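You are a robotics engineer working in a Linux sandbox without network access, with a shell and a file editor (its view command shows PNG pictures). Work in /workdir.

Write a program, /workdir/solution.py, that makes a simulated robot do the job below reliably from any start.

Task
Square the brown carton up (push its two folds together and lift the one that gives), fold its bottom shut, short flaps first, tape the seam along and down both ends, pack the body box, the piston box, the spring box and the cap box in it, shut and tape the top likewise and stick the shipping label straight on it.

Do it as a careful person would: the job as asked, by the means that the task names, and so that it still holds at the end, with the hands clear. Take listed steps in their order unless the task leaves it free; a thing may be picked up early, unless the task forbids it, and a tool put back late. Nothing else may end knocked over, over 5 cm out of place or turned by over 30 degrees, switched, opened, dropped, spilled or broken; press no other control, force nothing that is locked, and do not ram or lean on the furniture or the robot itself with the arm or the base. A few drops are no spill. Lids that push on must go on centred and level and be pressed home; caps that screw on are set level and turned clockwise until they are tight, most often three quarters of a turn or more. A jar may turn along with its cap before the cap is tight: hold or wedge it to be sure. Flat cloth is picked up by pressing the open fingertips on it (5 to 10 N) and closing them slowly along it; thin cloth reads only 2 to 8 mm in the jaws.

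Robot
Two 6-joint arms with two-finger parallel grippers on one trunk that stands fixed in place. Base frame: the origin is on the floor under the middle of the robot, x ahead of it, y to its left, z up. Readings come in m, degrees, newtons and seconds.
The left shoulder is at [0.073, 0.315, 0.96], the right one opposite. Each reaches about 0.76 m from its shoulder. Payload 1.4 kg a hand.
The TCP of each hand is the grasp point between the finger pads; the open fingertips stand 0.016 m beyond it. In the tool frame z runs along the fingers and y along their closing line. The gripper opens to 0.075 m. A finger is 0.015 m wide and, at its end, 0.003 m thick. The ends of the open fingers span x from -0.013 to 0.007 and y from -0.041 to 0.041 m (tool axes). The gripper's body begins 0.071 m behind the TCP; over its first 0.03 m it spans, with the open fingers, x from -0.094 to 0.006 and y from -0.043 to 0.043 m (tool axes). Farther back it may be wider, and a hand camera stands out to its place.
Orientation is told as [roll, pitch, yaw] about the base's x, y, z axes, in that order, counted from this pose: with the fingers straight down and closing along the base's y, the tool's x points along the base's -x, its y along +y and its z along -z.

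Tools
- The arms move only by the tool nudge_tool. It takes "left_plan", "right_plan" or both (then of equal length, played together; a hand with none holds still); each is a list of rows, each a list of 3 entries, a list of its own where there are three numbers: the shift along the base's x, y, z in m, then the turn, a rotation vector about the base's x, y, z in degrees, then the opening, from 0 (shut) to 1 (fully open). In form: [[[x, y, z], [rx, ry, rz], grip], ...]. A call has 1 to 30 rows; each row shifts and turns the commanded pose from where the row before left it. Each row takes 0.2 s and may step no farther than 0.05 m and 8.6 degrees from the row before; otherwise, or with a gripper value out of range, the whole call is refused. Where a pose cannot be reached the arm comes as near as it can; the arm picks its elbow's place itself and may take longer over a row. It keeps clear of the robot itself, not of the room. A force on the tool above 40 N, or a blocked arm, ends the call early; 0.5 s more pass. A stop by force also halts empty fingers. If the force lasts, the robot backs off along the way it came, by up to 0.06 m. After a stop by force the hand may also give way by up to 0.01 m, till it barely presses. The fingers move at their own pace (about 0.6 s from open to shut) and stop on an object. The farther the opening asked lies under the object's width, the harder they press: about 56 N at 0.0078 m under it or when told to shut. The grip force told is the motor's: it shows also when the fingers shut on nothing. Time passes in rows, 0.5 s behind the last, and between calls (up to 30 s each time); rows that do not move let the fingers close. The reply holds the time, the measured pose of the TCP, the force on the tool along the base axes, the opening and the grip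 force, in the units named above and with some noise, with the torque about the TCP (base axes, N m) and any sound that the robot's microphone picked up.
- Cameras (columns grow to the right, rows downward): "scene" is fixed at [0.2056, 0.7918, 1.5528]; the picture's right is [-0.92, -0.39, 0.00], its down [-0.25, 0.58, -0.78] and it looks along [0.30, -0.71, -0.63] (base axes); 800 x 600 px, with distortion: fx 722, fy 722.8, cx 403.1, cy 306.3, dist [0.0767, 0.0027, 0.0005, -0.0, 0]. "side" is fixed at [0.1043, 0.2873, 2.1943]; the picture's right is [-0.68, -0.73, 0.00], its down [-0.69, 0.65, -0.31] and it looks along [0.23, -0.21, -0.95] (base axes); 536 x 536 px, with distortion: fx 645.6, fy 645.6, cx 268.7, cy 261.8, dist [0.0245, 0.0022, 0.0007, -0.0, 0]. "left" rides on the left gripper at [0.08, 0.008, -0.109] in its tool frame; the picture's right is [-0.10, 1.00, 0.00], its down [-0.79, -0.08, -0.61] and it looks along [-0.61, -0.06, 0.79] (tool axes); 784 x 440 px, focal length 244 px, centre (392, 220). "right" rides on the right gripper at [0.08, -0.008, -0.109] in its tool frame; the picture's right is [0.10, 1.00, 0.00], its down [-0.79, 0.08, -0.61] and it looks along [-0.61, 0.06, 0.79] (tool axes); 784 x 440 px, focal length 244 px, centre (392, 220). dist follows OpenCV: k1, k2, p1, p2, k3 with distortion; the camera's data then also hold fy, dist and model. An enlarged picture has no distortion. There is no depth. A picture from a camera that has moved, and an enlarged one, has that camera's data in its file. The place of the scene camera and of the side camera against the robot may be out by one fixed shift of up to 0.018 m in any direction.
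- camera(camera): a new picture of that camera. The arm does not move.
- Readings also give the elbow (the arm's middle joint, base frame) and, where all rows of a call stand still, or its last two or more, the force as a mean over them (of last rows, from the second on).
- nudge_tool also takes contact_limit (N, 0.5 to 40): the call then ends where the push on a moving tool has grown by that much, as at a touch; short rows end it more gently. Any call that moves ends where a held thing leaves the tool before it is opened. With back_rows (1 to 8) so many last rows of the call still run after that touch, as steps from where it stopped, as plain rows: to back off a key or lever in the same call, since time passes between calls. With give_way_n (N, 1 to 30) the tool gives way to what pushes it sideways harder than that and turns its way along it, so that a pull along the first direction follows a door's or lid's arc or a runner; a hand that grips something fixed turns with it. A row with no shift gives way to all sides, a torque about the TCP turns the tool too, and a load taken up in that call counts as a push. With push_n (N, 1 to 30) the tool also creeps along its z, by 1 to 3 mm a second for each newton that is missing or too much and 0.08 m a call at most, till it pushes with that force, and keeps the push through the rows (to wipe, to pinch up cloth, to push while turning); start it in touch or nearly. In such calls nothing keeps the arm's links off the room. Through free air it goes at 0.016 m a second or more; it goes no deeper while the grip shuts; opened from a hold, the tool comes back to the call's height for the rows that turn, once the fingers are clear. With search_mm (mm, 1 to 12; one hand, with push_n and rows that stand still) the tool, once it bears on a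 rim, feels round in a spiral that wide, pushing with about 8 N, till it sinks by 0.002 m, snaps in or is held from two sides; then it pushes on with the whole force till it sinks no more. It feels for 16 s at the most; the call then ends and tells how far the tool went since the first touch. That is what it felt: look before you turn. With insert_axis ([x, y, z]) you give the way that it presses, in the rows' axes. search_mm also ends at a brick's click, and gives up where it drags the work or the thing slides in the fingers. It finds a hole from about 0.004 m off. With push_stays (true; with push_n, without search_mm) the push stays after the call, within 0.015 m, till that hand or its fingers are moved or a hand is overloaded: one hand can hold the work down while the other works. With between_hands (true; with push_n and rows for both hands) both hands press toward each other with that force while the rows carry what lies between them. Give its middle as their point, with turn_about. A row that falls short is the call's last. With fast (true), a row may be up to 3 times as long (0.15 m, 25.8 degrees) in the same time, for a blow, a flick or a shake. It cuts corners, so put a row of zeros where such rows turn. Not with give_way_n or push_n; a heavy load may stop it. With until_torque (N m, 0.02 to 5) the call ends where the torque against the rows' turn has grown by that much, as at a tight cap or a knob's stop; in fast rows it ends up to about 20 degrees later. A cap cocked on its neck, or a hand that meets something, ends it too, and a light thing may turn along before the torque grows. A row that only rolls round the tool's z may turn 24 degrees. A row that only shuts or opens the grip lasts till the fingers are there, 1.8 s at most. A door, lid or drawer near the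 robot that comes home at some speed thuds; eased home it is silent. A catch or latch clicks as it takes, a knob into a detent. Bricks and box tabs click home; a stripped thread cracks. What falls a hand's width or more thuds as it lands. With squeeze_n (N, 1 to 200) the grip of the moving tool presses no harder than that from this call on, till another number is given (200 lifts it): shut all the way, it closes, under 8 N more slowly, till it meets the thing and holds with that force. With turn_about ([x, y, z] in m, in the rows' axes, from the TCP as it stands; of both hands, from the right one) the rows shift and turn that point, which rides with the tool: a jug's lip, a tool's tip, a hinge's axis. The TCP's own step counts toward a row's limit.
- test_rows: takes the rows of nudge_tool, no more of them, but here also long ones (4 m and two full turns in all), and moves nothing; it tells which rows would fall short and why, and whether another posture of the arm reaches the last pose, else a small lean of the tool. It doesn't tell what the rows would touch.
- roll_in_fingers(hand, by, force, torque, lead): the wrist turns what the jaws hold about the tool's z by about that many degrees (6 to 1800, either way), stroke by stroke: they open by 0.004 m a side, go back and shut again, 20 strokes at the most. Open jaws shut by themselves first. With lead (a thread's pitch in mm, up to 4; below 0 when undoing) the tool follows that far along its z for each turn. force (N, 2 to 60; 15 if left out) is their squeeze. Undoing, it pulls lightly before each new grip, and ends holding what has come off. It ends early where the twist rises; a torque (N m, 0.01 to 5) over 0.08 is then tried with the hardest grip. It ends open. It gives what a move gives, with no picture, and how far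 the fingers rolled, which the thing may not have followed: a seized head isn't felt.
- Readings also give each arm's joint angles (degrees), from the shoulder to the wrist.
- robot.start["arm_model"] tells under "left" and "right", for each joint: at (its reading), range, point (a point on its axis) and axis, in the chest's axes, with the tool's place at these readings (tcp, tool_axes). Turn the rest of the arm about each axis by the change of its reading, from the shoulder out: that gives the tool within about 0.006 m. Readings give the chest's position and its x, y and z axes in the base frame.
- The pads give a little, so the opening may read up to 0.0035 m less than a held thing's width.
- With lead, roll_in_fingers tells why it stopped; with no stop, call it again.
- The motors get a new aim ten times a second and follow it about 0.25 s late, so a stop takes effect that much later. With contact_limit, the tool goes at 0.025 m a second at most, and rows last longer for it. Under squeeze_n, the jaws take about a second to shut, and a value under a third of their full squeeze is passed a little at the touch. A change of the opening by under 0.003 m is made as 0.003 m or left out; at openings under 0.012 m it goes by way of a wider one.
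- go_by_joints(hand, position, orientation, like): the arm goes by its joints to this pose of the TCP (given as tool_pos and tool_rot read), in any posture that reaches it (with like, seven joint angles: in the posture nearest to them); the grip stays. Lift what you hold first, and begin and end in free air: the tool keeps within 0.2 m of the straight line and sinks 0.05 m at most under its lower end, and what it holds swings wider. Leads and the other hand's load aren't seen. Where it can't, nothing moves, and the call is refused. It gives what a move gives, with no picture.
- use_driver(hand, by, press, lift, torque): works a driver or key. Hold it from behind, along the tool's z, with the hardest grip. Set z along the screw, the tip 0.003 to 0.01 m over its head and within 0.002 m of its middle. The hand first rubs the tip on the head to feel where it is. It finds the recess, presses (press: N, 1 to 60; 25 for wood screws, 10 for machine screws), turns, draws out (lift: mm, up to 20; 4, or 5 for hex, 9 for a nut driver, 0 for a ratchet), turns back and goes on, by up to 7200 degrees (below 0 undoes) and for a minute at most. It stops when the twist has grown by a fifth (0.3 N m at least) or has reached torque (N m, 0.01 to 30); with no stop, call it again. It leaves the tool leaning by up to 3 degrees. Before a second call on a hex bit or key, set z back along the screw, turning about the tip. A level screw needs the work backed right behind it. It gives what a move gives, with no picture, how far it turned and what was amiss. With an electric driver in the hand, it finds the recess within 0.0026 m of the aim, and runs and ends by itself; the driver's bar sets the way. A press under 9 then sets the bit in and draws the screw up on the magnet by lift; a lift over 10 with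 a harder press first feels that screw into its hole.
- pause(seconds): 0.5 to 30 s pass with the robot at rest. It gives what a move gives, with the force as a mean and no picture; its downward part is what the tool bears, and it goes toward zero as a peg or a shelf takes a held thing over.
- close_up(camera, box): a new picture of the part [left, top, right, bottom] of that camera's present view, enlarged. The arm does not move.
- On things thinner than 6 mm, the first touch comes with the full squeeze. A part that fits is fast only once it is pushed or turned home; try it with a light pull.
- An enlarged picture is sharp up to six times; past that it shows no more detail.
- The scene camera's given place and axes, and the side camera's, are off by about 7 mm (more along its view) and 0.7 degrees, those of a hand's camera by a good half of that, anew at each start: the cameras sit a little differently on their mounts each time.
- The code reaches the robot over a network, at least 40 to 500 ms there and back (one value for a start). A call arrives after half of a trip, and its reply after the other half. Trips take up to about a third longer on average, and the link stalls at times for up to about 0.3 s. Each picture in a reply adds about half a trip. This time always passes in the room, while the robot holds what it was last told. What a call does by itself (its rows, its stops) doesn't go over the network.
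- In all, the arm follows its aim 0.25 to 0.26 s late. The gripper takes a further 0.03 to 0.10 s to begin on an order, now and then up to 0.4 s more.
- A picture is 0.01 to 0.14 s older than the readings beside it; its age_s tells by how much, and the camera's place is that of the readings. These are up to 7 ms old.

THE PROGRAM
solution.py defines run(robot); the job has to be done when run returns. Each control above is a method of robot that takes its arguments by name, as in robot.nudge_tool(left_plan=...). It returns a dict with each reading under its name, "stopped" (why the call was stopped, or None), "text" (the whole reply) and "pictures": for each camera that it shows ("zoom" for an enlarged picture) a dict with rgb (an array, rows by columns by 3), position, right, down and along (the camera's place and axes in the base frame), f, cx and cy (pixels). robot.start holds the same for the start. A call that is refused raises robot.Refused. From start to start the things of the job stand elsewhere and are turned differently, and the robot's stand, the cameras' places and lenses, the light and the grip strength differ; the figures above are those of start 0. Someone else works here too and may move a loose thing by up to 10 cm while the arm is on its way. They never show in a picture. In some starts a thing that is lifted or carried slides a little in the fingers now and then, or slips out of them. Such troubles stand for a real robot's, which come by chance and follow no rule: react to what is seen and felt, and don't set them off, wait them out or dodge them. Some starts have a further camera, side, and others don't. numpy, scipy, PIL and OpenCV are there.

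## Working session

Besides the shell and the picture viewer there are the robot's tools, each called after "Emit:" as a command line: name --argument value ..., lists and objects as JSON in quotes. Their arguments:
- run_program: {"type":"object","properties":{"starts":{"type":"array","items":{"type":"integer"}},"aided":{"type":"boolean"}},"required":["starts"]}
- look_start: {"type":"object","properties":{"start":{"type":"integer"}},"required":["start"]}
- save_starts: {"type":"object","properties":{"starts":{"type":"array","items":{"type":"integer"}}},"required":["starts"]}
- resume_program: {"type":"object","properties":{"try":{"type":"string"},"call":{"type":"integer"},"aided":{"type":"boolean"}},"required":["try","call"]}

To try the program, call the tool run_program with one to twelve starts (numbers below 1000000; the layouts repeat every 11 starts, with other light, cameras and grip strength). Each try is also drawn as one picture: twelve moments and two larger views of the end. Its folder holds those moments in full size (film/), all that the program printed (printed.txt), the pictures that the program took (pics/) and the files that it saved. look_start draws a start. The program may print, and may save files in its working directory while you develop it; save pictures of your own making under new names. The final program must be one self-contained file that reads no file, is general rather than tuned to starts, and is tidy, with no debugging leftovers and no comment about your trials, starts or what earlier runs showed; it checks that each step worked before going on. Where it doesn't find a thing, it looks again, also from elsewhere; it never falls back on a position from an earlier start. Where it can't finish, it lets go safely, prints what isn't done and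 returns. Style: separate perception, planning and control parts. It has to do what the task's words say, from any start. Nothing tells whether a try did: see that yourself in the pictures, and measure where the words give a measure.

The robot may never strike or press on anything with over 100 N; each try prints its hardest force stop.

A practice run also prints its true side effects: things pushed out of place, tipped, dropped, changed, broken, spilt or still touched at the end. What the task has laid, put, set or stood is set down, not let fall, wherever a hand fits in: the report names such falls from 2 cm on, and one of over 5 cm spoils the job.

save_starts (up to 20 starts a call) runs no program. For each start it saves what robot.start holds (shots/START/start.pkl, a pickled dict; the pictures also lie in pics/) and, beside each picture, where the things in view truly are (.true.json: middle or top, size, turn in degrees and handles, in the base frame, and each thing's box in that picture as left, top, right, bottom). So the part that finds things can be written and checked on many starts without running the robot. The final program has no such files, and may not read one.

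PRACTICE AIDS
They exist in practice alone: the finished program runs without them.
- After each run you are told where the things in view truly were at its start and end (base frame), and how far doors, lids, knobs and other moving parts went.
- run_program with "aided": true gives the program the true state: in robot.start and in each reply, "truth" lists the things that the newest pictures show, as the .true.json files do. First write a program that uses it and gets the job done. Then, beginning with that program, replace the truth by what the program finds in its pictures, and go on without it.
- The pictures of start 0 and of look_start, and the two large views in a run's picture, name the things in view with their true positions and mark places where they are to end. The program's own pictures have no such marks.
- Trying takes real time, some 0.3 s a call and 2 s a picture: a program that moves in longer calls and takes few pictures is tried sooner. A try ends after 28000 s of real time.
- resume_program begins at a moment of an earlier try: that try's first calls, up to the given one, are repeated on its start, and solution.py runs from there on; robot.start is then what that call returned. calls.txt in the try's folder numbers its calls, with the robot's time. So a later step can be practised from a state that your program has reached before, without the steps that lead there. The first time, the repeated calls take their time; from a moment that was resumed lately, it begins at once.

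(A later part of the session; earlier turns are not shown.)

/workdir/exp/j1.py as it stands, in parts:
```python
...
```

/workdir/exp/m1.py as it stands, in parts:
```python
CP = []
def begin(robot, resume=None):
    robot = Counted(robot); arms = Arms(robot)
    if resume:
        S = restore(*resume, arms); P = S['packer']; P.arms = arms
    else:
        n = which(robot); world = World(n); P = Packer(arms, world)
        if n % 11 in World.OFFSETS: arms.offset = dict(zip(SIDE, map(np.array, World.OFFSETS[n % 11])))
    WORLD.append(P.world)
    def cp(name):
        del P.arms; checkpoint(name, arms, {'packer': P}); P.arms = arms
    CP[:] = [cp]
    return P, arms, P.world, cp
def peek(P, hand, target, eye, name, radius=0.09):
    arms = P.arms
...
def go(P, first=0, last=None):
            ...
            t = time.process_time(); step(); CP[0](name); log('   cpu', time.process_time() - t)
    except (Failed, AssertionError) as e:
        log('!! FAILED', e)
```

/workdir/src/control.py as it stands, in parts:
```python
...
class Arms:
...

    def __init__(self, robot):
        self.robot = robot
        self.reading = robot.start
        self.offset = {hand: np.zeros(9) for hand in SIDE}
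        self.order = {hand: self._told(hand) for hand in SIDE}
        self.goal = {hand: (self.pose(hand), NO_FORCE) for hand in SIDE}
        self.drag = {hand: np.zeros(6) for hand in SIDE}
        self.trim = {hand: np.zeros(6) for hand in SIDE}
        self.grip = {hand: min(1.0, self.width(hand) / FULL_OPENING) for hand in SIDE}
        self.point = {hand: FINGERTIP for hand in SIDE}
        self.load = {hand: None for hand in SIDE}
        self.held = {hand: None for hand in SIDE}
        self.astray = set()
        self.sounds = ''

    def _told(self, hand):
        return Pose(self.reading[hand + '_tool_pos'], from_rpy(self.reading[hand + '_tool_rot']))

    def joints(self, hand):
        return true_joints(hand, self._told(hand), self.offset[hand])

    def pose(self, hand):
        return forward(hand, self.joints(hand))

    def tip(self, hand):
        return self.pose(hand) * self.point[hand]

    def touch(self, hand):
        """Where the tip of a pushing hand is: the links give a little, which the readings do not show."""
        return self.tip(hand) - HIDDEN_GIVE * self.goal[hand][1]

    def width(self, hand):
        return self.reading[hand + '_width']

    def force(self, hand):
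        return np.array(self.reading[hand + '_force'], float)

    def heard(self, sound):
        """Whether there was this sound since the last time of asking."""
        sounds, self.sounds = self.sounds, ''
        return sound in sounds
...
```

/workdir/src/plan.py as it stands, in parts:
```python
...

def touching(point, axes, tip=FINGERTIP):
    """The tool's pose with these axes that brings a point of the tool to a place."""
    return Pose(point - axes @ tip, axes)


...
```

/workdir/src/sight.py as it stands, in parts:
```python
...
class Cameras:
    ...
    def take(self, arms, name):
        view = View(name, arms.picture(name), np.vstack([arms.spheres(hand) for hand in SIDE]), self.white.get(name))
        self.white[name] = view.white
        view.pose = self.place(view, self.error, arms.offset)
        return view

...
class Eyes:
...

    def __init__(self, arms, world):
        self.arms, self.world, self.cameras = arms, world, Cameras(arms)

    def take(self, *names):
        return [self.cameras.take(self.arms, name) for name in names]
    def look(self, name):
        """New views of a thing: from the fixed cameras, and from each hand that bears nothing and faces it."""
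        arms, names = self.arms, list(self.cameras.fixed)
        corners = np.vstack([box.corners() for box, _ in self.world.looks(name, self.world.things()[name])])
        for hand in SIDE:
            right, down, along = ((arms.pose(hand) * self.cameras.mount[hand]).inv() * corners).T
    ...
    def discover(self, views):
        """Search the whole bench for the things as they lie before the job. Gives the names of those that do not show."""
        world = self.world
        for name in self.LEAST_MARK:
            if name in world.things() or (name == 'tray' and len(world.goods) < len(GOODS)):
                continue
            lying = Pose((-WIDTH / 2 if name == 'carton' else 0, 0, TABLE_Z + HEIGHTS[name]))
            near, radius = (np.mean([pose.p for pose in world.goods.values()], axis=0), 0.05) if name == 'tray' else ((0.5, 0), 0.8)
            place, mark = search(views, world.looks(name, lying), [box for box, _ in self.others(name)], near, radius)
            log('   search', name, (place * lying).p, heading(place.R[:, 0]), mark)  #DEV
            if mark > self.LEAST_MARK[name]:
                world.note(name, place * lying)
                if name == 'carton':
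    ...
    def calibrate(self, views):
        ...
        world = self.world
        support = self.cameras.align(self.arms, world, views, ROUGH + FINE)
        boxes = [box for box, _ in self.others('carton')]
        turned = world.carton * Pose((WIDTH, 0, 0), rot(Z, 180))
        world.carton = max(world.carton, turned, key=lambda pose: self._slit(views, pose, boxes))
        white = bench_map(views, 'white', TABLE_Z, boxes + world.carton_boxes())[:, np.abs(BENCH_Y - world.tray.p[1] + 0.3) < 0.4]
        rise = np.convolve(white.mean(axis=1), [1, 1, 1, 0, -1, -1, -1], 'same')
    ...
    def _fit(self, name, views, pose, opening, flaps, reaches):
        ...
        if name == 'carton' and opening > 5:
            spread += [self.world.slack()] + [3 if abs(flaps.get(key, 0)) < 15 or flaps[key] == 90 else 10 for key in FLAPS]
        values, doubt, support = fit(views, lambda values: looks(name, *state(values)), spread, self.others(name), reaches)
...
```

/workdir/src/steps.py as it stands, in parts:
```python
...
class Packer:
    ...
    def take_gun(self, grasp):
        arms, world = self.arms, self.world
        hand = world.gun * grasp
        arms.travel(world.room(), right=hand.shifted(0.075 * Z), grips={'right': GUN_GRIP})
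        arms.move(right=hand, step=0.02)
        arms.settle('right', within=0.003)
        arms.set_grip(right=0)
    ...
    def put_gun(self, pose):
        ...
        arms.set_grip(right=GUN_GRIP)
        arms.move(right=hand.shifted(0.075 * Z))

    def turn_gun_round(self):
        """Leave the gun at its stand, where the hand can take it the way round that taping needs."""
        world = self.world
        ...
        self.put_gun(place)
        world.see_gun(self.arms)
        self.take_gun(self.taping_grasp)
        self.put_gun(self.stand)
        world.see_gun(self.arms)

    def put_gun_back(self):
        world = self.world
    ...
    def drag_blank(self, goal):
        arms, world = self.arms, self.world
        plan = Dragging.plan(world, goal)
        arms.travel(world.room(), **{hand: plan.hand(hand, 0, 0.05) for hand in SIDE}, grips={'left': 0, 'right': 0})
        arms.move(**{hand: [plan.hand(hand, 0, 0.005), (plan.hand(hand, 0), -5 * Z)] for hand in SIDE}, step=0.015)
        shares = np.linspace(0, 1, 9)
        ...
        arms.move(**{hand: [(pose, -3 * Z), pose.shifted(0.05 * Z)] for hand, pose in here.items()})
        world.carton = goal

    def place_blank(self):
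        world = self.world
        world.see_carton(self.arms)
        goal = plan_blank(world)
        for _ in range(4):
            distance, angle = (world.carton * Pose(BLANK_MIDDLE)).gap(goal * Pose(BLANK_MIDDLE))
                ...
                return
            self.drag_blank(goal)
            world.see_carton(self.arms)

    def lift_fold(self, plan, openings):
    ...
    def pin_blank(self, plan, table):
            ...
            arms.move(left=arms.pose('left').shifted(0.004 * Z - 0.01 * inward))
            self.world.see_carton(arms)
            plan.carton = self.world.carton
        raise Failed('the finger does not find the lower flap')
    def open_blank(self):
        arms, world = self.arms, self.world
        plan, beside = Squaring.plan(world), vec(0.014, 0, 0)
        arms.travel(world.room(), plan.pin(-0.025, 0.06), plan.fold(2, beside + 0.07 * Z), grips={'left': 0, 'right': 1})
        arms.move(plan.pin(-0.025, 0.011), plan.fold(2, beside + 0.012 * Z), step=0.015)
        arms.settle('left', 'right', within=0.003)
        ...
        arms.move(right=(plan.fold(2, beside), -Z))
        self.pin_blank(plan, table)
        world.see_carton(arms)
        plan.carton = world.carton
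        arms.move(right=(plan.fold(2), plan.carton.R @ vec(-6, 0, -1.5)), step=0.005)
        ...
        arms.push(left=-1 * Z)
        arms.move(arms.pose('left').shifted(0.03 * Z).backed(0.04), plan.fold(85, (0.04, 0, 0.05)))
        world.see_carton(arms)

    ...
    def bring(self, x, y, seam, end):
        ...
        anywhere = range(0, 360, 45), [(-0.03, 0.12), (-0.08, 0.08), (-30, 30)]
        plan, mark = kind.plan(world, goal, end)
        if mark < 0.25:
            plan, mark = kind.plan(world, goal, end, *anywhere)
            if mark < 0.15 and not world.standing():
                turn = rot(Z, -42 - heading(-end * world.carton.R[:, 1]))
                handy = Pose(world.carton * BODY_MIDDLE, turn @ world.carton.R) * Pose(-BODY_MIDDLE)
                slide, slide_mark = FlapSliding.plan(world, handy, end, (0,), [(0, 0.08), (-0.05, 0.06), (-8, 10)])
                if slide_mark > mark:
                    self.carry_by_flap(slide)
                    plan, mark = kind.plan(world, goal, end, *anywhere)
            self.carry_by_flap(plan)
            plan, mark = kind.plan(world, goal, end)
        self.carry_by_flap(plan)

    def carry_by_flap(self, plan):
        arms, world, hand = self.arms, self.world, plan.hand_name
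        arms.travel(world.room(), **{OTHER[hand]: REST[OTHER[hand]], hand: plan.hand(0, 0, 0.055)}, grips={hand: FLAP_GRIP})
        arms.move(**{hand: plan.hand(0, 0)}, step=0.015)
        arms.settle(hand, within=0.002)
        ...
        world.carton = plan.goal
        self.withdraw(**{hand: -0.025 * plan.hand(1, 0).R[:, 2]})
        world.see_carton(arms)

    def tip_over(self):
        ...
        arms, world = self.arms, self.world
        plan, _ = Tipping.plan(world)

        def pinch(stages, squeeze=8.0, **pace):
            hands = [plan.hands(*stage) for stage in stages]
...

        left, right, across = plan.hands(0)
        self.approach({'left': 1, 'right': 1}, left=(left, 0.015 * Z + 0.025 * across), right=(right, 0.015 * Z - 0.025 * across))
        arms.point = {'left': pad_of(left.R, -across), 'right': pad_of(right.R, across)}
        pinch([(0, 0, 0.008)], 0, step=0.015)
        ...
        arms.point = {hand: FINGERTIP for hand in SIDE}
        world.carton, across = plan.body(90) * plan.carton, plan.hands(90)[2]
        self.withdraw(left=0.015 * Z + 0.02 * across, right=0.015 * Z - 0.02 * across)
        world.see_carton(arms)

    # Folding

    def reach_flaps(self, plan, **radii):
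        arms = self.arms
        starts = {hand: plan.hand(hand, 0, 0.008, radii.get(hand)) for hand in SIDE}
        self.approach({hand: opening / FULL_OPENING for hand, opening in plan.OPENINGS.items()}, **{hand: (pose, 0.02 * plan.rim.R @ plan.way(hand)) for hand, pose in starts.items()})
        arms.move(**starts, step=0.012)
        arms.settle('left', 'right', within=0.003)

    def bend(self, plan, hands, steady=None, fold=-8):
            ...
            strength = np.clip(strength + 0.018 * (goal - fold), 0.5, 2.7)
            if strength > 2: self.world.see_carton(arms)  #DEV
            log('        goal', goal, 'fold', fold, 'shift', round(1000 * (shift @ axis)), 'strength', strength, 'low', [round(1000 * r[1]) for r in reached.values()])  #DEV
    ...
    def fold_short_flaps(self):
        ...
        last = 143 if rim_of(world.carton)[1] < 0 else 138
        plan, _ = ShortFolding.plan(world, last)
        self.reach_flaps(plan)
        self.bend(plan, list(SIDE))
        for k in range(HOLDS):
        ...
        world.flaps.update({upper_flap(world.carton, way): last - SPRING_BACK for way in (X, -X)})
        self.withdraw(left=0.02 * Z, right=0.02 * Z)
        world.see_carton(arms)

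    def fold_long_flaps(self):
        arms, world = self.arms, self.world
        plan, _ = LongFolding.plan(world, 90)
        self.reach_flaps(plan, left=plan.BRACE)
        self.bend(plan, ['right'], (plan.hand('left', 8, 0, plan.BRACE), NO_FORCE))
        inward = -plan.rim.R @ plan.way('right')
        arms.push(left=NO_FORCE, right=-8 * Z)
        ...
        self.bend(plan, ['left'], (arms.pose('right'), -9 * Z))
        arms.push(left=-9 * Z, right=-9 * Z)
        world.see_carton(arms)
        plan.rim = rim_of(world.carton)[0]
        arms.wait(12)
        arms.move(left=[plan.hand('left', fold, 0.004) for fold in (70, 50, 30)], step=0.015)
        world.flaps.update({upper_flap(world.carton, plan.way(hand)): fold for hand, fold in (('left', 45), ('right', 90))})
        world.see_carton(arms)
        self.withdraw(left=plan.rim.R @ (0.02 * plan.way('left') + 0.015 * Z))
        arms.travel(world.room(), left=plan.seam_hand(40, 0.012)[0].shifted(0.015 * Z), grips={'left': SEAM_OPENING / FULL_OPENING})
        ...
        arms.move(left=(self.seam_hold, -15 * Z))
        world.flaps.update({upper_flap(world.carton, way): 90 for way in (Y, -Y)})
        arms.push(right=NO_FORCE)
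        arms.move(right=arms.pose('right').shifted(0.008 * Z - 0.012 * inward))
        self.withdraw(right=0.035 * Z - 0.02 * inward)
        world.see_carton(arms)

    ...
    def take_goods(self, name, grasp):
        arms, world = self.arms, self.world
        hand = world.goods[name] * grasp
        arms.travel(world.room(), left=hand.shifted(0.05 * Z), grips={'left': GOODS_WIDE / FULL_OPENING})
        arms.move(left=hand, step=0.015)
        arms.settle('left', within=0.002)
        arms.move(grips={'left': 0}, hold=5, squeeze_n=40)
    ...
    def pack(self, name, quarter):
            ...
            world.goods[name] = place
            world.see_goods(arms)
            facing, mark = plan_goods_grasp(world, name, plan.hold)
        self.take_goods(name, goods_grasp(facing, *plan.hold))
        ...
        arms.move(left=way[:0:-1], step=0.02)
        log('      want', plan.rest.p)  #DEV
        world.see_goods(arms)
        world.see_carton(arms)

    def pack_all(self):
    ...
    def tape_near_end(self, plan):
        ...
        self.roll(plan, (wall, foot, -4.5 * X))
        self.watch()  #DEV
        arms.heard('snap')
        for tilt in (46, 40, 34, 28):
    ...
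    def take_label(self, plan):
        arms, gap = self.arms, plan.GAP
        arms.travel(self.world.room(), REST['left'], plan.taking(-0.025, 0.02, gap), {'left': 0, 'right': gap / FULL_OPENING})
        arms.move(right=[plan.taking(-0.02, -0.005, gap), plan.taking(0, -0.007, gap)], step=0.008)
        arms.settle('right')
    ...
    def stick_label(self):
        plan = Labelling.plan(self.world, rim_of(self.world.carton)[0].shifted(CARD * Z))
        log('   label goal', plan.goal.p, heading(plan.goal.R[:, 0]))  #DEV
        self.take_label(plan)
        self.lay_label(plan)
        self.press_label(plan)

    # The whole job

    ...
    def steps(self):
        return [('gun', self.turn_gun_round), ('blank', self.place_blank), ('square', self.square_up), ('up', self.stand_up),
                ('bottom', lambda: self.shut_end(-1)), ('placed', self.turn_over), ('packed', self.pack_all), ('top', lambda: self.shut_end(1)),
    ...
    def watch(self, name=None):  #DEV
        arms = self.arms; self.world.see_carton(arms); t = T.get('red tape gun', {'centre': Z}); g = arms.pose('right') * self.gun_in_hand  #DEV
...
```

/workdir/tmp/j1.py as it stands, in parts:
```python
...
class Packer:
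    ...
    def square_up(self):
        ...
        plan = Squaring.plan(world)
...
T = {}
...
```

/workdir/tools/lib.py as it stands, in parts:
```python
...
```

```bash
cd /workdir && python3 - <<'E'
import re
def sub(s,a,b,n=1):
    assert s.count(a)>=1,(a,s.count(a))
    assert n==0 or s.count(a)==n,(a,s.count(a))
    return s.replace(a,b)
s=open('src/sight.py').read()
s=sub(s,"""        support = self.cameras.align(self.arms, world, views, ROUGH + FINE)
""","""        self.cameras.align(self.arms, world, views, ROUGH + FINE[:2])
""")
s=sub(s,"""        white = bench_map(""","""        support = self.cameras.align(self.arms, world, views, FINE)
        white = bench_map(""")
s=sub(s,"3 if abs(flaps.get(key, 0)) < 15 or flaps[key] == 90 else 10","3 if abs(wrap(flaps.get(key, 0), 90)) < 15 else 10")
s=sub(s,"        arms, names = self.arms, list(self.cameras.fixed)\n","        arms, names = self.arms, list(self.cameras.fixed)\n        FRESH.clear()  #DEV\n")
s=sub(s,"        self.white[name] = view.white\n","        self.white[name] = view.white\n        view.call = _N[0]  #DEV\n")
open('src/sight.py','w').write(s)

s=open('src/steps.py').read()
s=sub(s,"""    def __init__(self, arms, world):
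        self.arms, self.world = arms, world
        self.stand = self.taping_grasp = None
""","""    def __init__(self, robot):
        self.arms, self.world = Arms(robot), World()
        self.eyes = Eyes(self.arms, self.world)
        self.stand = self.taping_grasp = self.gun_in_hand = self.seam_hold = None

    # Looking and getting about

    def survey(self):
        \"\"\"Find all things, and tune the cameras and the arms to each other on them.\"\"\"
        arms, eyes, views = self.arms, self.eyes, []
        for lookout in LOOKOUTS:
            arms.travel(UNKNOWN_ROOM, **lookout)
            views += eyes.take(*eyes.cameras.fixed, *SIDE)
            missing = eyes.discover(views)
            if not missing:
                break
        else:
            raise Failed('the %s is not to be seen' % missing[0])
        world = self.world
        arms.travel(world.room(), **REST)
        for hand in SIDE:
            for pose in plan_survey(world, hand, arms.joints(hand), 12):
                arms.travel(world.room(), **{hand: pose})
                views += eyes.take(hand)
            arms.travel(world.room(), **{hand: REST[hand]})
        if not eyes.calibrate(views):
            raise Failed('the pictures do not agree')
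        gauge(self)  #DEV

    def find(self, name, *states):
        \"\"\"See where a thing is; where it does not show, look again from elsewhere.\"\"\"
        arms, world = self.arms, self.world
        if self.eyes.follow(name, *states):
            return
        arms.travel(world.room(), **REST)
        if self.eyes.follow(name, *states):
            return
        target = world.things()[name].p
        for hand, side in SIDE.items():
            arms.travel(world.room(), **{**REST, hand: plan_look(world.room(), hand, target, target + (-0.14, 0.2 * side, 0.27), arms.shape(hand))})
            if self.eyes.follow(name, *states):
                return
        raise Failed('the %s is not to be seen' % name)

    def close_in(self, name, go, within=0.005):
        \"\"\"Plan and go near a thing by `go`, and anew if it is then seen elsewhere. Gives what `go` gives.\"\"\"
        for _ in range(4):
            before, plan = self.world.things()[name], go()
            goals = dict(self.arms.goal)
            self.find(name)
            distance, angle = before.gap(self.world.things()[name])
            if distance + 0.001 * angle < within and all(goals[hand] is self.arms.goal[hand] for hand in SIDE):
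                return plan
            log('   ! moved', name, distance, angle)  #DEV
        raise Failed('the %s does not stay in place' % name)
""")
s=sub(s,"""        hand = world.gun * grasp
        arms.travel(world.room(), right=hand.shifted(0.075 * Z), grips={'right': GUN_GRIP})
        arms.move(right=hand, step=0.02)
""","""        self.close_in('gun', lambda: arms.travel(world.room(), right=(world.gun * grasp).shifted(0.075 * Z), grips={'right': GUN_GRIP}), 0.012)
        hand = world.gun * grasp
        arms.move(right=[hand.shifted(0.05 * Z), hand], step=0.02)
""")
s=sub(s,"""        arms.move(right=hand.shifted(0.075 * Z))

""","""        arms.move(right=hand.shifted(0.075 * Z))
        self.find('gun')

""")
s=sub(s,"        world.see_gun(self.arms)\n","",0)
s=sub(s,"""        plan = Dragging.plan(world, goal)
        arms.travel(world.room(), **{hand: plan.hand(hand, 0, 0.05) for hand in SIDE}, grips={'left': 0, 'right': 0})
""","""
        def go():
            plan = Dragging.plan(world, goal)
            arms.travel(world.room(), **{hand: plan.hand(hand, 0, 0.05) for hand in SIDE}, grips={'left': 0, 'right': 0})
            return plan

        plan = self.close_in('carton', go, 0.01)
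""")
s=sub(s,"""        world.carton = goal

    def place_blank(self):
        world = self.world
        world.see_carton(self.arms)
""","""        world.carton = goal
        self.find('carton')

    def place_blank(self):
        world = self.world
        self.find('carton')
""")
s=sub(s,"""            self.drag_blank(goal)
            world.see_carton(self.arms)
""","""            self.drag_blank(goal)
""")
s=sub(s,"            self.world.see_carton(arms)\n            plan.carton","            self.eyes.follow('carton')\n            plan.carton")
s=sub(s,"""        plan, beside = Squaring.plan(world), vec(0.014, 0, 0)
        arms.travel(world.room(), plan.pin(-0.025, 0.06), plan.fold(2, beside + 0.07 * Z), grips={'left': 0, 'right': 1})
""","""        beside = vec(0.014, 0, 0)

        def go():
            plan = Squaring.plan(world)
            arms.travel(world.room(), plan.pin(-0.025, 0.06), plan.fold(2, beside + 0.07 * Z), grips={'left': 0, 'right': 1})
            return plan

        plan = self.close_in('carton', go, 0.008)
        plan.carton = world.carton
""")
s=sub(s,"""        self.pin_blank(plan, table)
        world.see_carton(arms)
""","""        self.pin_blank(plan, table)
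        self.eyes.follow('carton')
""")
s=sub(s,"""        world.see_carton(arms)
        if world.opening < 8:""","""        self.eyes.follow('carton', (world.carton, 26, {}))
        if world.opening < 8:""")
s=sub(s,"""            world.see_carton(arms)
            if world.opening > 85:""","""            world.opening = 88
            self.eyes.follow('carton', (world.carton, 65, {}), (world.carton, 40, {}))
            if world.opening > 85:""")
s=sub(s,"""plan.fold(85, (0.04, 0, 0.05)))
        world.see_carton(arms)""","""plan.fold(85, (0.04, 0, 0.05)))
        self.find('carton')""")
s=sub(s,"""        plan, mark = kind.plan(world, goal, end)
        if mark < 0.25:
            plan, mark = kind.plan(world, goal, end, *anywhere)
            if mark < 0.15 and not world.standing():
                turn = rot(Z, -42 - heading(-end * world.carton.R[:, 1]))
                handy = Pose(world.carton * BODY_MIDDLE, turn @ world.carton.R) * Pose(-BODY_MIDDLE)
                slide, slide_mark = FlapSliding.plan(world, handy, end, (0,), [(0, 0.08), (-0.05, 0.06), (-8, 10)])
                if slide_mark > mark:
                    self.carry_by_flap(slide)
                    plan, mark = kind.plan(world, goal, end, *anywhere)
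            self.carry_by_flap(plan)
            plan, mark = kind.plan(world, goal, end)
        self.carry_by_flap(plan)

    def carry_by_flap(self, plan):
        arms, world, hand = self.arms, self.world, plan.hand_name
        arms.travel(world.room(), **{OTHER[hand]: REST[OTHER[hand]], hand: plan.hand(0, 0, 0.055)}, grips={hand: FLAP_GRIP})
""","""        legs = []

        def go():
            plan, mark = kind.plan(world, goal, end)
            if mark < 0.25 and 'anywhere' not in legs:
                (plan, mark), leg = kind.plan(world, goal, end, *anywhere), 'anywhere'
                if mark < 0.15 and not world.standing() and 'slide' not in legs:
                    turn = rot(Z, -42 - heading(-end * world.carton.R[:, 1]))
                    handy = Pose(world.carton * BODY_MIDDLE, turn @ world.carton.R) * Pose(-BODY_MIDDLE)
                    slide, slide_mark = FlapSliding.plan(world, handy, end, (0,), [(0, 0.08), (-0.05, 0.06), (-8, 10)])
                    if slide_mark > mark:
                        plan, leg = slide, 'slide'
            else:
                leg = 'direct'
            hand = plan.hand_name
            self.arms.travel(world.room(), **{OTHER[hand]: REST[OTHER[hand]], hand: plan.hand(0, 0, 0.055)}, grips={hand: FLAP_GRIP})
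            return plan, leg

        while 'direct' not in legs:
            plan, leg = self.close_in('carton', go, 0.007)
            self.carry_by_flap(plan)
            legs.append(leg)

    def carry_by_flap(self, plan):
        arms, world, hand = self.arms, self.world, plan.hand_name
""")
s=sub(s,"""        self.withdraw(**{hand: -0.025 * plan.hand(1, 0).R[:, 2]})
        world.see_carton(arms)""","""        self.withdraw(**{hand: -0.025 * plan.hand(1, 0).R[:, 2]})
        self.find('carton')""")
s=sub(s,"""        plan, _ = Tipping.plan(world)

""","""
        def go():
            plan, _ = Tipping.plan(world)
            left, right, across = plan.hands(0)
            self.approach({'left': 1, 'right': 1}, left=(left, 0.015 * Z + 0.025 * across), right=(right, 0.015 * Z - 0.025 * across))
            return plan

""")
s=sub(s,"""        left, right, across = plan.hands(0)
        self.approach({'left': 1, 'right': 1}, left=(left, 0.015 * Z + 0.025 * across), right=(right, 0.015 * Z - 0.025 * across))
        arms.point =""","""        plan = self.close_in('carton', go)
        left, right, across = plan.hands(0)
        arms.point =""")
s=re.sub(r"            c = plan.body\(last\).*#DEV\n","",s)
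s=sub(s,"""        world.carton, across = plan.body(90) * plan.carton, plan.hands(90)[2]
        self.withdraw(left=0.015 * Z + 0.02 * across, right=0.015 * Z - 0.02 * across)
        world.see_carton(arms)
""","""        before, world.carton, across = world.carton, plan.body(90) * plan.carton, plan.hands(90)[2]
        self.withdraw(left=0.015 * Z + 0.02 * across, right=0.015 * Z - 0.02 * across)
        self.find('carton', (before, world.opening, world.flaps))
""")
s=sub(s,"""    def reach_flaps(self, plan, **radii):
        arms = self.arms
        starts = {hand: plan.hand(hand, 0, 0.008, radii.get(hand)) for hand in SIDE}
        self.approach({hand: opening / FULL_OPENING for hand, opening in plan.OPENINGS.items()}, **{hand: (pose, 0.02 * plan.rim.R @ plan.way(hand)) for hand, pose in starts.items()})
        arms.move(**starts, step=0.012)
        arms.settle('left', 'right', within=0.003)
""","""    def reach_flaps(self, kind, last, **radii):
        \"\"\"Plan the folding of two flaps and bring the hands to them.\"\"\"
        arms, world = self.arms, self.world

        def go():
            plan, _ = kind.plan(world, last)
            self.approach({hand: opening / FULL_OPENING for hand, opening in plan.OPENINGS.items()},
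                          **{hand: (plan.hand(hand, 0, 0.008, radii.get(hand)), 0.02 * plan.rim.R @ plan.way(hand)) for hand in SIDE})
            return plan

        plan = self.close_in('carton', go, 0.01)
        plan.rim = rim_of(world.carton)[0]
        arms.move(**{hand: plan.hand(hand, 0, 0.008, radii.get(hand)) for hand in SIDE}, step=0.012)
        arms.settle('left', 'right', within=0.003)
        return plan
""")
s=sub(s,"""        plan, _ = ShortFolding.plan(world, last)
        self.reach_flaps(plan)
""","""        plan, unfolded = self.reach_flaps(ShortFolding, last), dict(world.flaps)
""")
s=sub(s,"""        self.withdraw(left=0.02 * Z, right=0.02 * Z)
        world.see_carton(arms)""","""        self.withdraw(left=0.02 * Z, right=0.02 * Z)
        self.find('carton', (world.carton, world.opening, unfolded))""")
s=sub(s,"""        plan, _ = LongFolding.plan(world, 90)
        self.reach_flaps(plan, left=plan.BRACE)
        self.bend(plan, ['right'], (plan.hand('left', 8, 0, plan.BRACE), NO_FORCE))
""","""        plan = self.reach_flaps(LongFolding, 90, left=LongFolding.BRACE)
        flaps = {hand: upper_flap(world.carton, plan.way(hand)) for hand in SIDE}
        self.bend(plan, ['right'], (plan.hand('left', 8, 0, plan.BRACE), NO_FORCE))
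        world.flaps[flaps['right']] = 90
""")
s=sub(s,"""        world.see_carton(arms)
        plan.rim""","""        self.eyes.follow('carton')
        plan.rim""",2)
s=sub(s,"""        arms.push(left=-9 * Z, right=-9 * Z)
""","""        arms.push(left=-9 * Z, right=-9 * Z)
        world.flaps[flaps['left']] = 90
""")
s=sub(s,"""        world.flaps.update({upper_flap(world.carton, plan.way(hand)): fold for hand, fold in (('left', 45), ('right', 90))})
        world.see_carton(arms)
""","""        world.flaps[flaps['left']] = 48
        self.eyes.follow('carton')
        plan.rim = rim_of(world.carton)[0]
""")
s=sub(s,"""        world.flaps.update({upper_flap(world.carton, way): 90 for way in (Y, -Y)})
""","""        world.flaps.update({upper_flap(world.carton, way): 90 for way in (X, -X, Y, -Y)})
""")
s=sub(s,"""        self.withdraw(right=0.035 * Z - 0.02 * inward)
        world.see_carton(arms)""","""        self.withdraw(right=0.035 * Z - 0.02 * inward)
        self.eyes.follow('carton')""")
s=sub(s,"""        hand = world.goods[name] * grasp
        arms.travel(world.room(), left=hand.shifted(0.05 * Z), grips={'left': GOODS_WIDE / FULL_OPENING})
        arms.move(left=hand, step=0.015)
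""","""        self.close_in(name, lambda: arms.travel(world.room(), left=(world.goods[name] * grasp).shifted(0.05 * Z), grips={'left': GOODS_WIDE / FULL_OPENING}), 0.012)
        hand = world.goods[name] * grasp
        arms.move(left=[hand.shifted(0.04 * Z), hand], step=0.015)
""")
s=sub(s,"""            world.see_goods(arms)
""","""            self.find(name)
""")
s=sub(s,"""        log('      want', plan.rest.p)  #DEV
        world.see_goods(arms)
        world.see_carton(arms)
""","""        self.eyes.follow(name)
        self.eyes.follow('carton')
""")
s=re.sub(r"        zoom\(arms, 'side', world.carton \* BODY_MIDDLE.*#DEV\n","",s)
s=sub(s,"""        self.put_gun(self.stand)
        self.watch()  #DEV
""","""        self.put_gun(self.stand)
        self.find('carton')
        self.watch()  #DEV
""")
s=sub(s,"        self.watch()  #DEV\n        arms.heard('snap')","        arms.heard('snap')")
s=sub(s,"""        arms.travel(self.world.room(), REST['left'], plan.taking(-0.025, 0.02, gap), {'left': 0, 'right': gap / FULL_OPENING})
""","")
s=sub(s,"""        plan = Labelling.plan(self.world, rim_of(self.world.carton)[0].shifted(CARD * Z))
""","""        world = self.world

        def go():
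            plan = Labelling.plan(world, rim_of(world.carton)[0].shifted(CARD * Z))
            self.arms.travel(world.room(), REST['left'], plan.taking(-0.025, 0.02, plan.GAP), {'left': 0, 'right': plan.GAP / FULL_OPENING})
            return plan

        plan = self.close_in('label', go, 0.008)
        plan.label = world.label
""")
s=sub(s,"return [('gun',","return [('survey', self.survey), ('gun',")
s=sub(s,"self.world.see_carton(arms); t = T.get","t = T.get")
s=re.sub(r"      log\('      gun true-FK'.*#DEV\n  ","",s)
s=sub(s,"if strength > 2: self.world.see_carton(arms)  #DEV","if strength > 2.6: spy(arms)  #DEV")
s=re.sub(r" *world.see_carton\(arms\)  #DEV\n","",s)
s=re.sub(r"        self.look_label\(\)  #DEV\n","",s)
s=sub(s,"        self.press_label(plan)\n","        self.press_label(plan)\n        self.look_label()  #DEV\n")
print(re.findall(r".*see_\w+.*",s))
open('src/steps.py','w').write(s)

s=open('src/plan.py').read()
s=sub(s,"""

def touching(point""","""LOOKOUTS = [REST] + [{**REST, hand: Pose((0.33, 0.08 * side, 1.05), aim(-25 * side, 25))} for hand, side in SIDE.items()]
UNKNOWN_ROOM = Room(TRUNK + [Box(Pose((0.6, 0, TABLE_Z)), (0.4, 1.0, 0.12))])


def touching(point""")
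open('src/plan.py','w').write(s)

s=open('src/dev.py').read()
s=sub(s,"""    T.update({t['name'].replace('brown carton ', ''): t for t in r.get('truth') or []})
""","""    for D in (T, FRESH): D.update({t['name'].replace('brown carton ', ''): t for t in r.get('truth') or []})
""")
s=sub(s,"T = {}\n","T = {}; FRESH = {}; GAUGE = [None]\nDRY = os.getcwd().endswith('dry')\n")
s=sub(s,"_pack(vars(v)))","_pack({k: x for k, x in vars(v).items() if k not in ('arms', 'matches', 'frames') and (k != 'world' or type(v).__name__ == 'Packer')}))")
s=sub(s,"'state': state,","'state': state, 'gauge': GAUGE[0],")
s=sub(s,"    vars(arms).update(S['arms']);","    GAUGE[0] = S['gauge']; vars(arms).update(S['arms']);")
s+='''
NAMES = {'carton': 'brown carton', 'gun': 'red tape gun', 'label': 'shipping label', 'tray': 'grey goods tray', **{k: k for k in GOODS}}
def gauge(P):
    things = P.world.things(); use = [k for k in things if NAMES[k] in T]
    if not use: return
    a = np.array([things[k].p for k in use]); b = np.array([T[NAMES[k]]['centre'] for k in use]); b[:, 2] = a[:, 2]
    u, _, v = np.linalg.svd((b - b.mean(0))[:, :2].T @ (a - a.mean(0))[:, :2]); R = np.eye(3); R[:2, :2] = u @ v
    G = GAUGE[0] = Pose(b.mean(0) - R @ a.mean(0), R)
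    log('   gauge', (1000 * (G * vec(.45, 0, 0) - (.45, 0, 0))).round(1), heading(R[:, 0]), dict(zip(use, (1000 * (G * a - b))[:, :2].round().tolist())), P.arms.offset)
def true_carton(F):
    opening = F['left wall']['now'] if 'left wall' in F else 180 - F['back wall']['now'] if 'back wall' in F else T.get('left wall', {'now': 2})['now']
    flaps = {(w, e): T[n]['now'] for w, e in FLAPS for n in ['%s %s flap' % (w, 'top' if e > 0 else 'bottom')] if n in T}
    a, b = [], []
    for k, box in carton_boxes(Pose(), opening, flaps).items():
        name = 'brown carton' if k == 'front' else k + ' wall' if isinstance(k, str) else '%s %s flap' % (k[0], 'top' if k[1] > 0 else 'bottom')
        if name in F: a.append(box.frame.p); b.append(F[name]['centre'])
    if len(a) < 3: return None, opening, flaps
    a, b = np.array(a), np.array(b)
    u, _, v = np.linalg.svd((b - b.mean(0)).T @ (a - a.mean(0))); R = u @ np.diag([1, 1, np.linalg.det(u @ v)]) @ v
    return (GAUGE[0] or Pose()).inv() * Pose(b.mean(0) - R @ a.mean(0), R), opening, flaps
def flap_text(flaps, seen=None):
    return ' '.join('%s%s=%.0f%s' % (w.replace('back', 'k')[0], 'bt'[e > 0], v, '' if seen is None else '/%.0f' % seen.get((w, e), 0)) for (w, e), v in sorted(flaps.items(), key=lambda i: i[0][::-1]) if (abs(v) > 1.5 if seen is None else abs(v - seen.get((w, e), 0)) > 4))
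def spy(arms):
    FRESH.clear(); arms.picture('side' if 'side' in _CAMS.setdefault('all', list(arms.robot.start.get('pictures') or ['side'])) else 'scene')
    if FRESH:
        C, opening, flaps = true_carton(FRESH)
        if C: log('   spy', C * BODY_MIDDLE, 'x', C.R[:, 0].round(2), 'y', C.R[:, 1].round(2), 'open %.0f' % opening, flap_text(flaps))
def judge(eyes, name, views, states, fits):
    support, pose, opening, flaps = max(fits, key=lambda f: f[0]); f = lambda v: ' '.join('%.1f' % x for x in v)
    mid = BODY_MIDDLE if name == 'carton' and opening > 50 else vec(0, 0, 0)
    text = '%s (%s) at %s h%.0f from prior %s %.1f' % ('/'.join('%.2f' % x[0] for x in fits), ''.join(v.camera[:2] for v in views), (pose * mid).round(3), heading(pose.R[:, np.abs(pose.R[2]).argmin() if name != 'carton' else 0 if abs(pose.R[2, 0]) < .7 else 1]), (1000 * (pose * mid - states[0][0] * mid))[:2].round(), states[0][0].gap(pose)[1])
    C = None
    if name == 'carton' and FRESH:
        C, o, F = true_carton(FRESH); text += ' open %.0f/%.0f %s' % (o, opening, flap_text(F, flaps))
    elif NAMES[name] in FRESH:
        t = FRESH[NAMES[name]]; C = (GAUGE[0] or Pose()).inv() * Pose(t['centre'], rot(Z, t['yaw'])); text += ' tilt %s' % t['tilt']
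        if name in GOODS and C.gap(pose)[1] > 90: C = C * Pose(R=rot(Z, 180))
    if C:
        e, r = 1000 * (pose * mid - C * mid), rotvec(pose.R @ C.R.T); text += ' ERR %s | %s' % (f(e), f(r))
        if np.linalg.norm(e) > 5 or np.linalg.norm(r) > 3.5: text += ' !!'
    log('   see', _N[0], name, text)
    pickle.dump(_pack({'name': name, 'states': states, 'world': eyes.world, 'true': C, 'truth': dict(FRESH), 'views': [(v.camera, v.call, v.pose, v.spheres, v.white) for v in views]}), open('see_%04d.pkl' % _N[0], 'wb'))
'''
open('src/dev.py','w').write(s)

s=open('exp/m1.py').read()
a=s.index('def begin'); b=s.index('def peek(')
s=s[:a]+'''def begin(robot, resume=None):
    robot = Counted(robot)
    if resume:
        arms = Arms(robot); P = restore(*resume, arms)['packer']; P.arms = P.eyes.arms = arms; P.eyes.world = P.world; _CAMS['all'] = P.eyes.cameras.fixed
    else:
        P = Packer(robot); arms = P.arms
    WORLD.append(P.world)
    def cp(name):
        checkpoint(name, arms, {'packer': P})
    CP[:] = [cp]
    return P, arms, P.world, cp
'''+s[b:]
s=s.replace("""    except (Failed, AssertionError) as e:
        log('!! FAILED', e)""","""    except (Failed, AssertionError) as e:
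        log('!! FAILED', _N[0], e)
    except Exception:
        import traceback; log('!! FAILED', _N[0], traceback.format_exc())""")
open('exp/m1.py','w').write(s)
s=open('src/dev.py').read().replace("if WORLD and sys","if WORLD and WORLD[0].edge and sys")
open('src/dev.py','w').write(s)
E
cat > tools/mk.sh <<'E'
#!/bin/bash
# mk.sh files : build an experiment into solution.py
cd /workdir; cat src/geom.py src/space.py src/model.py src/vision.py src/sight.py src/plan.py src/control.py src/steps.py src/dev.py exp/m1.py "$@" > solution.py; python3 -m py_compile solution.py; python3 -m pyflakes solution.py 2>/dev/null | head
E
sed -i 's/^DRY = False/DRY = False; _N=[0]; FRESH={}/' tools/lib.py
tools/mk.sh exp/j1.py; grep -n "see_" src/steps.py; cat tools/dryall.sh tools/sum.sh
```

```text
[]
#!/bin/bash
# dryall.sh file n n n
cd /workdir; f=$1; shift
for n in "$@"; do python3 tools/dry.py $n $n /workdir/$f > tmp/dry_$n.out 2>&1; done
#!/bin/bash
# sum.sh [run dir] : summary of a whole-job log
d=${1:-$(ls -d /workdir/runs/* | tail -1)}
grep -h "checkpoint\|FAILED\|STOP\|   carton\|   ! \|  goods \|   gun \|  label" $d/log.txt | cut -c1-${CUT:-170} | grep -v "plan \|heard" | awk '{ if ($1=="carton") {c=$0} else { if (c!="" && ($1=="==" || $1=="!!")) print c; c=""; print } }'
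```

```bash
cd /workdir && cat >> exp/m1.py <<'E'
if DRY:
    exec(open('/workdir/src/keys.py').read())
    def _survey(P):
        n = which(P.arms.robot); w = P.world; L = _LAYOUT[n % 11]; G = {0: (0.595, -0.225, 0), 7: (0.467, -0.293, 0), 9: (0.535, -0.29, 0)}
        for k, name in NAMES.items():
            w.note(k, Pose(L[name]['centre'], rot(Z, L[name]['yaw'])) if name in L else Pose((*G[n % 11][:2], 0.769)))
        w.edge, w.gun_home = w.tray.p[0] - 0.16, w.gun; P.arms.travel(UNKNOWN_ROOM, **REST)
    def _follow(E, name, *states, views=None):
        if states and E.world.opening < 5: E.world.opening = states[0][1]
        if E.world.opening == 88: E.world.opening = 90
        return True
    Packer.survey, Eyes.follow = _survey, _follow
    Packer.look_label = Packer.watch = lambda *a: None
    spy = lambda arms: None
E
tools/mk.sh exp/j1.py; time python3 tools/dry.py 5 5; tail -5 tmp/5dry/log.txt | cut -c1-200
```

```text
   !! arms 462 0.016
   !! margin 504 left -8.0 [11. 86. 14. 29. 18. -5.]
start 5 calls 555 t 969
== checkpoint home call 554
   cpu 4.224
555 <lambda> t969 L 305 359 1030 e 5 -1 -0/-1 -0 0 F 0 -0 -1 w0 | R 296 -358 1031 e -4 2 1/0 -0 0 F 2 0 -0 w52
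== checkpoint rest call 555
   cpu 0.015
real	1m41.240s
user	1m41.278s
sys	0m0.078s
```

Emit:
run_program --starts '[22,23,24,25,26,27,28,29,30,31,32]' --aided true

```text
start 22: the program ran to its end; ended at 614 s after 321 calls; force stops 0; side effects: carton back bottom is still touched; carton front bottom is still touched; tape gun is still touched; picture: runs/068_start22/film.png
truly, at the start (base frame, m): brown carton middle [0.534, 0.087, 0.742], turned -106.0 degrees; body box middle [0.487, 0.387, 0.762], turned -88.0 degrees; brown carton inside top [0.494, 0.098, 0.818], turned -106.0 degrees; piston box middle [0.487, 0.299, 0.762], turned -93.0 degrees; spring box middle [0.609, 0.387, 0.762], turned -91.0 degrees; cap box middle [0.609, 0.299, 0.762], turned -87.0 degrees; shipping label middle [0.503, -0.382, 0.815], turned -115.0 degrees; brown carton back bottom flap middle [0.41, -0.034, 0.751], turned to 0.0 degrees (shut 90.0, open 0.0); brown carton right bottom flap middle [0.406, -0.064, 0.744], turned to -0.0 degrees (shut 90.0, open 0.0); brown carton back wall middle [0.494, -0.057, 0.751], turned to 178.0 degrees (shut 90.0, open 0.0); brown carton front bottom flap middle [0.451, 0.11, 0.742], turned to 0.0 degrees (shut 90.0, open 0.0); brown carton left bottom flap middle [0.463, 0.138, 0.748], turned to 0.0 degrees (shut 90.0, open 0.0); brown carton left wall middle [0.542, 0.116, 0.748], turned to 2.0 degrees (shut 90.0, open 0.0); brown carton back top flap middle [0.577, -0.081, 0.751], turned to 0.0 degrees (shut 90.0, open 0.0); brown carton front top flap middle [0.617, 0.063, 0.742], turned to 0.0 degrees (shut 90.0, open 0.0); brown carton left top flap middle [0.622, 0.093, 0.748], turned to 0.0 degrees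 (shut 90.0, open 0.0)
truly, at the end (base frame, m): brown carton middle [0.522, -0.075, 0.864], turned -17.0 degrees; body box middle [0.487, 0.387, 0.762], turned -88.0 degrees; brown carton inside top [0.544, -0.002, 0.906], turned -17.0 degrees; piston box middle [0.487, 0.299, 0.762], turned -93.0 degrees; spring box middle [0.609, 0.387, 0.762], turned -91.0 degrees; cap box middle [0.609, 0.299, 0.762], turned -87.0 degrees; shipping label middle [0.503, -0.382, 0.815], turned -115.0 degrees; brown carton left bottom flap middle [0.479, 0.017, 0.909], turned to 89.4 degrees (shut 90.0, open 0.0); brown carton left wall middle [0.443, 0.029, 0.864], turned to 89.2 degrees (shut 90.0, open 0.0); red tape gun middle [0.666, -0.041, 1.063], turned -12.0 degrees; brown carton back bottom flap middle [0.557, 0.035, 0.917], turned to 83.2 degrees (shut 90.0, open 0.0); brown carton front bottom flap middle [0.533, -0.039, 0.916], turned to 83.9 degrees (shut 90.0, open 0.0); brown carton back wall middle [0.568, 0.071, 0.864], turned to 90.8 degrees (shut 90.0, open 0.0); brown carton right bottom flap middle [0.611, -0.021, 0.909], turned to 89.3 degrees (shut 90.0, open 0.0); brown carton left top flap middle [0.443, 0.029, 0.782], turned to 0.0 degrees (shut 90.0, open 0.0); brown carton back top flap middle [0.568, 0.071, 0.778], turned to 1.0 degrees (shut 90.0, open 0.0)
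truly, parts that move: brown carton back bottom flap turns from 90 (shut) to 0 (open) degrees: 0 at the start, -1.8 to 90.3 on the way, 83.2 at the end; brown carton right bottom flap turns from 90 (shut) to 0 (open) degrees: -0 at the start, -0 to 140.1 on the way, 89.3 at the end; brown carton back wall turns from 90 (shut) to 0 (open) degrees: 178 at the start, 45 to 178 on the way, 90.8 at the end; brown carton front bottom flap turns from 90 (shut) to 0 (open) degrees: 0 at the start, -3 to 90.3 on the way, 83.9 at the end; brown carton left bottom flap turns from 90 (shut) to 0 (open) degrees: 0 at the start, 0 to 139.9 on the way, 89.4 at the end; brown carton left wall turns from 90 (shut) to 0 (open) degrees: 2 at the start, 2 to 135 on the way, 89.2 at the end; brown carton back top flap turns from 90 (shut) to 0 (open) degrees: 0 at the start, 0 to 3.1 on the way, 1 at the end; brown carton front top flap turns from 90 (shut) to 0 (open) degrees: 0 at the start, -0.6 to 1.2 on the way, 0 at the end

start 23: the program ran to its end; ended at 379 s after 159 calls; force stops 0; side effects: none; picture: runs/068_start23/film.png
truly, at the start (base frame, m): brown carton middle [0.421, 0.009, 0.742], turned -69.0 degrees; body box middle [0.393, 0.293, 0.762], turned -88.0 degrees; brown carton inside top [0.382, -0.007, 0.818], turned -69.0 degrees; piston box middle [0.393, 0.205, 0.762], turned -93.0 degrees; spring box middle [0.515, 0.292, 0.762], turned -91.0 degrees; cap box middle [0.515, 0.204, 0.762], turned -87.0 degrees; shipping label middle [0.381, -0.491, 0.815], turned -101.0 degrees; brown carton front bottom flap middle [0.341, -0.023, 0.742], turned to 0.0 degrees (shut 90.0, open 0.0); brown carton left bottom flap middle [0.333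, 0.006, 0.748], turned to 0.0 degrees (shut 90.0, open 0.0); brown carton back bottom flap middle [0.396, -0.163, 0.751], turned to 0.0 degrees (shut 90.0, open 0.0); brown carton left wall middle [0.41, 0.037, 0.748], turned to 2.0 degrees (shut 90.0, open 0.0); brown carton back wall middle [0.476, -0.131, 0.751], turned to 178.0 degrees (shut 90.0, open 0.0); brown carton left top flap middle [0.487, 0.067, 0.748], turned to 0.0 degrees (shut 90.0, open 0.0); brown carton front top flap middle [0.501, 0.04, 0.742], turned to 0.0 degrees (shut 90.0, open 0.0); brown carton back top flap middle [0.556, -0.099, 0.751], turned to 0.0 degrees (shut 90.0, open 0.0); red tape gun middle [0.481, -0.298, 0.769], turned -2.0 degrees
truly, at the end (base frame, m): brown carton middle [0.495, 0.027, 0.742], turned -91.0 degrees; body box middle [0.393, 0.293, 0.762], turned -88.0 degrees; brown carton inside top [0.453, 0.028, 0.819], turned -91.0 degrees; piston box middle [0.393, 0.205, 0.762], turned -93.0 degrees; spring box middle [0.515, 0.292, 0.762], turned -91.0 degrees; cap box middle [0.515, 0.204, 0.762], turned -87.0 degrees; shipping label middle [0.381, -0.491, 0.815], turned -101.0 degrees; brown carton front bottom flap middle [0.409, 0.028, 0.742], turned to 0.3 degrees (shut 90.0, open 0.0); brown carton left bottom flap middle [0.413, 0.058, 0.749], turned to -0.0 degrees (shut 90.0, open 0.0); brown carton back bottom flap middle [0.407, -0.122, 0.751], turned to 0.7 degrees (shut 90.0, open 0.0); brown carton back wall middle [0.493, -0.123, 0.751], turned to 178.0 degrees (shut 90.0, open 0.0); brown carton back top flap middle [0.579, -0.124, 0.751], turned to 0.1 degrees (shut 90.0, open 0.0); brown carton left wall middle [0.495, 0.057, 0.748], turned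 to 2.0 degrees (shut 90.0, open 0.0); brown carton front top flap middle [0.581, 0.026, 0.742], turned to 0.4 degrees (shut 90.0, open 0.0); red tape gun middle [0.349, -0.348, 0.769], turned 178.0 degrees; brown carton left top flap middle [0.578, 0.056, 0.748], turned to 0.0 degrees (shut 90.0, open 0.0)
truly, parts that move: brown carton front bottom flap turns from 90 (shut) to 0 (open) degrees: 0 at the start, -0.1 to 0.3 on the way, 0.3 at the end; brown carton left bottom flap turns from 90 (shut) to 0 (open) degrees: 0 at the start, 0 to 0.3 on the way, -0 at the end; brown carton back bottom flap turns from 90 (shut) to 0 (open) degrees: 0 at the start, 0 to 0.7 on the way, 0.7 at the end; brown carton left wall turns from 90 (shut) to 0 (open) degrees: 2 at the start, 2 to 2 on the way, 2 at the end; brown carton back wall turns from 90 (shut) to 0 (open) degrees: 178 at the start, 178 to 178 on the way, 178 at the end; brown carton left top flap turns from 90 (shut) to 0 (open) degrees: 0 at the start, 0 to 0 on the way, 0 at the end; brown carton front top flap turns from 90 (shut) to 0 (open) degrees: 0 at the start, 0 to 0.4 on the way, 0.4 at the end; brown carton back top flap turns from 90 (shut) to 0 (open) degrees: 0 at the start, 0 to 0.1 on the way, 0.1 at the end

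start 24: the program ran to its end; ended at 337 s after 153 calls; force stops 0; side effects: carton right is still touched; carton back is still touched; carton front bottom is still touched; carton left bottom is still touched; carton back bottom is still touched; picture: runs/068_start24/film.png
truly, at the start (base frame, m): brown carton middle [0.398, 0.115, 0.742], turned -84.0 degrees; body box middle [0.329, 0.384, 0.762], turned -89.0 degrees; brown carton inside top [0.356, 0.111, 0.818], turned -84.0 degrees; piston box middle [0.328, 0.296, 0.762], turned -94.0 degrees; spring box middle [0.451, 0.382, 0.762], turned -92.0 degrees; cap box middle [0.45, 0.294, 0.762], turned -88.0 degrees; shipping label middle [0.331, -0.387, 0.815], turned -80.0 degrees; brown carton back bottom flap middle [0.328, -0.043, 0.751], turned to 0.0 degrees (shut 90.0, open 0.0); brown carton front bottom flap middle [0.312, 0.106, 0.742], turned to 0.0 degrees (shut 90.0, open 0.0); brown carton back wall middle [0.414, -0.034, 0.751], turned to 178.0 degrees (shut 90.0, open 0.0); brown carton left bottom flap middle [0.313, 0.137, 0.748], turned to 0.0 degrees (shut 90.0, open 0.0); grey goods tray middle [0.39, 0.339, 0.745], turned -91.0 degrees; brown carton left wall middle [0.395, 0.145, 0.748], turned to 2.0 degrees (shut 90.0, open 0.0); brown carton back top flap middle [0.499, -0.024, 0.751], turned to 0.0 degrees (shut 90.0, open 0.0); brown carton left top flap middle [0.477, 0.154, 0.748], turned to 0.0 degrees (shut 90.0, open 0.0); red tape gun middle [0.423, -0.217, 0.769], turned 1.0 degrees
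truly, at the end (base frame, m): brown carton middle [0.477, 0.085, 0.798], turned -81.0 degrees; body box middle [0.329, 0.384, 0.762], turned -89.0 degrees; brown carton inside top [0.406, 0.074, 0.847], turned -81.0 degrees; piston box middle [0.328, 0.296, 0.762], turned -94.0 degrees; spring box middle [0.451, 0.382, 0.762], turned -92.0 degrees; cap box middle [0.45, 0.294, 0.762], turned -88.0 degrees; shipping label middle [0.331, -0.387, 0.815], turned -80.0 degrees; brown carton front bottom flap middle [0.401, 0.073, 0.759], turned to -0.3 degrees (shut 90.0, open 0.0); brown carton right wall middle [0.501, -0.093, 0.804], turned to 4.8 degrees (shut 90.0, open 0.0); brown carton left bottom flap middle [0.396, 0.103, 0.769], turned to 0.7 degrees (shut 90.0, open 0.0); brown carton back wall middle [0.492, -0.064, 0.813], turned to 175.2 degrees (shut 90.0, open 0.0); brown carton right bottom flap middle [0.429, -0.104, 0.766], turned to -1.5 degrees (shut 90.0, open 0.0); brown carton right top flap middle [0.574, -0.082, 0.841], turned to 0.1 degrees (shut 90.0, open 0.0); brown carton back bottom flap middle [0.417, -0.075, 0.773], turned to 2.1 degrees (shut 90.0, open 0.0); brown carton back top flap middle [0.569, -0.052, 0.852], turned to 0.0 degrees (shut 90.0, open 0.0); brown carton left wall middle [0.468, 0.114, 0.807], turned to 4.8 degrees (shut 90.0, open 0.0)
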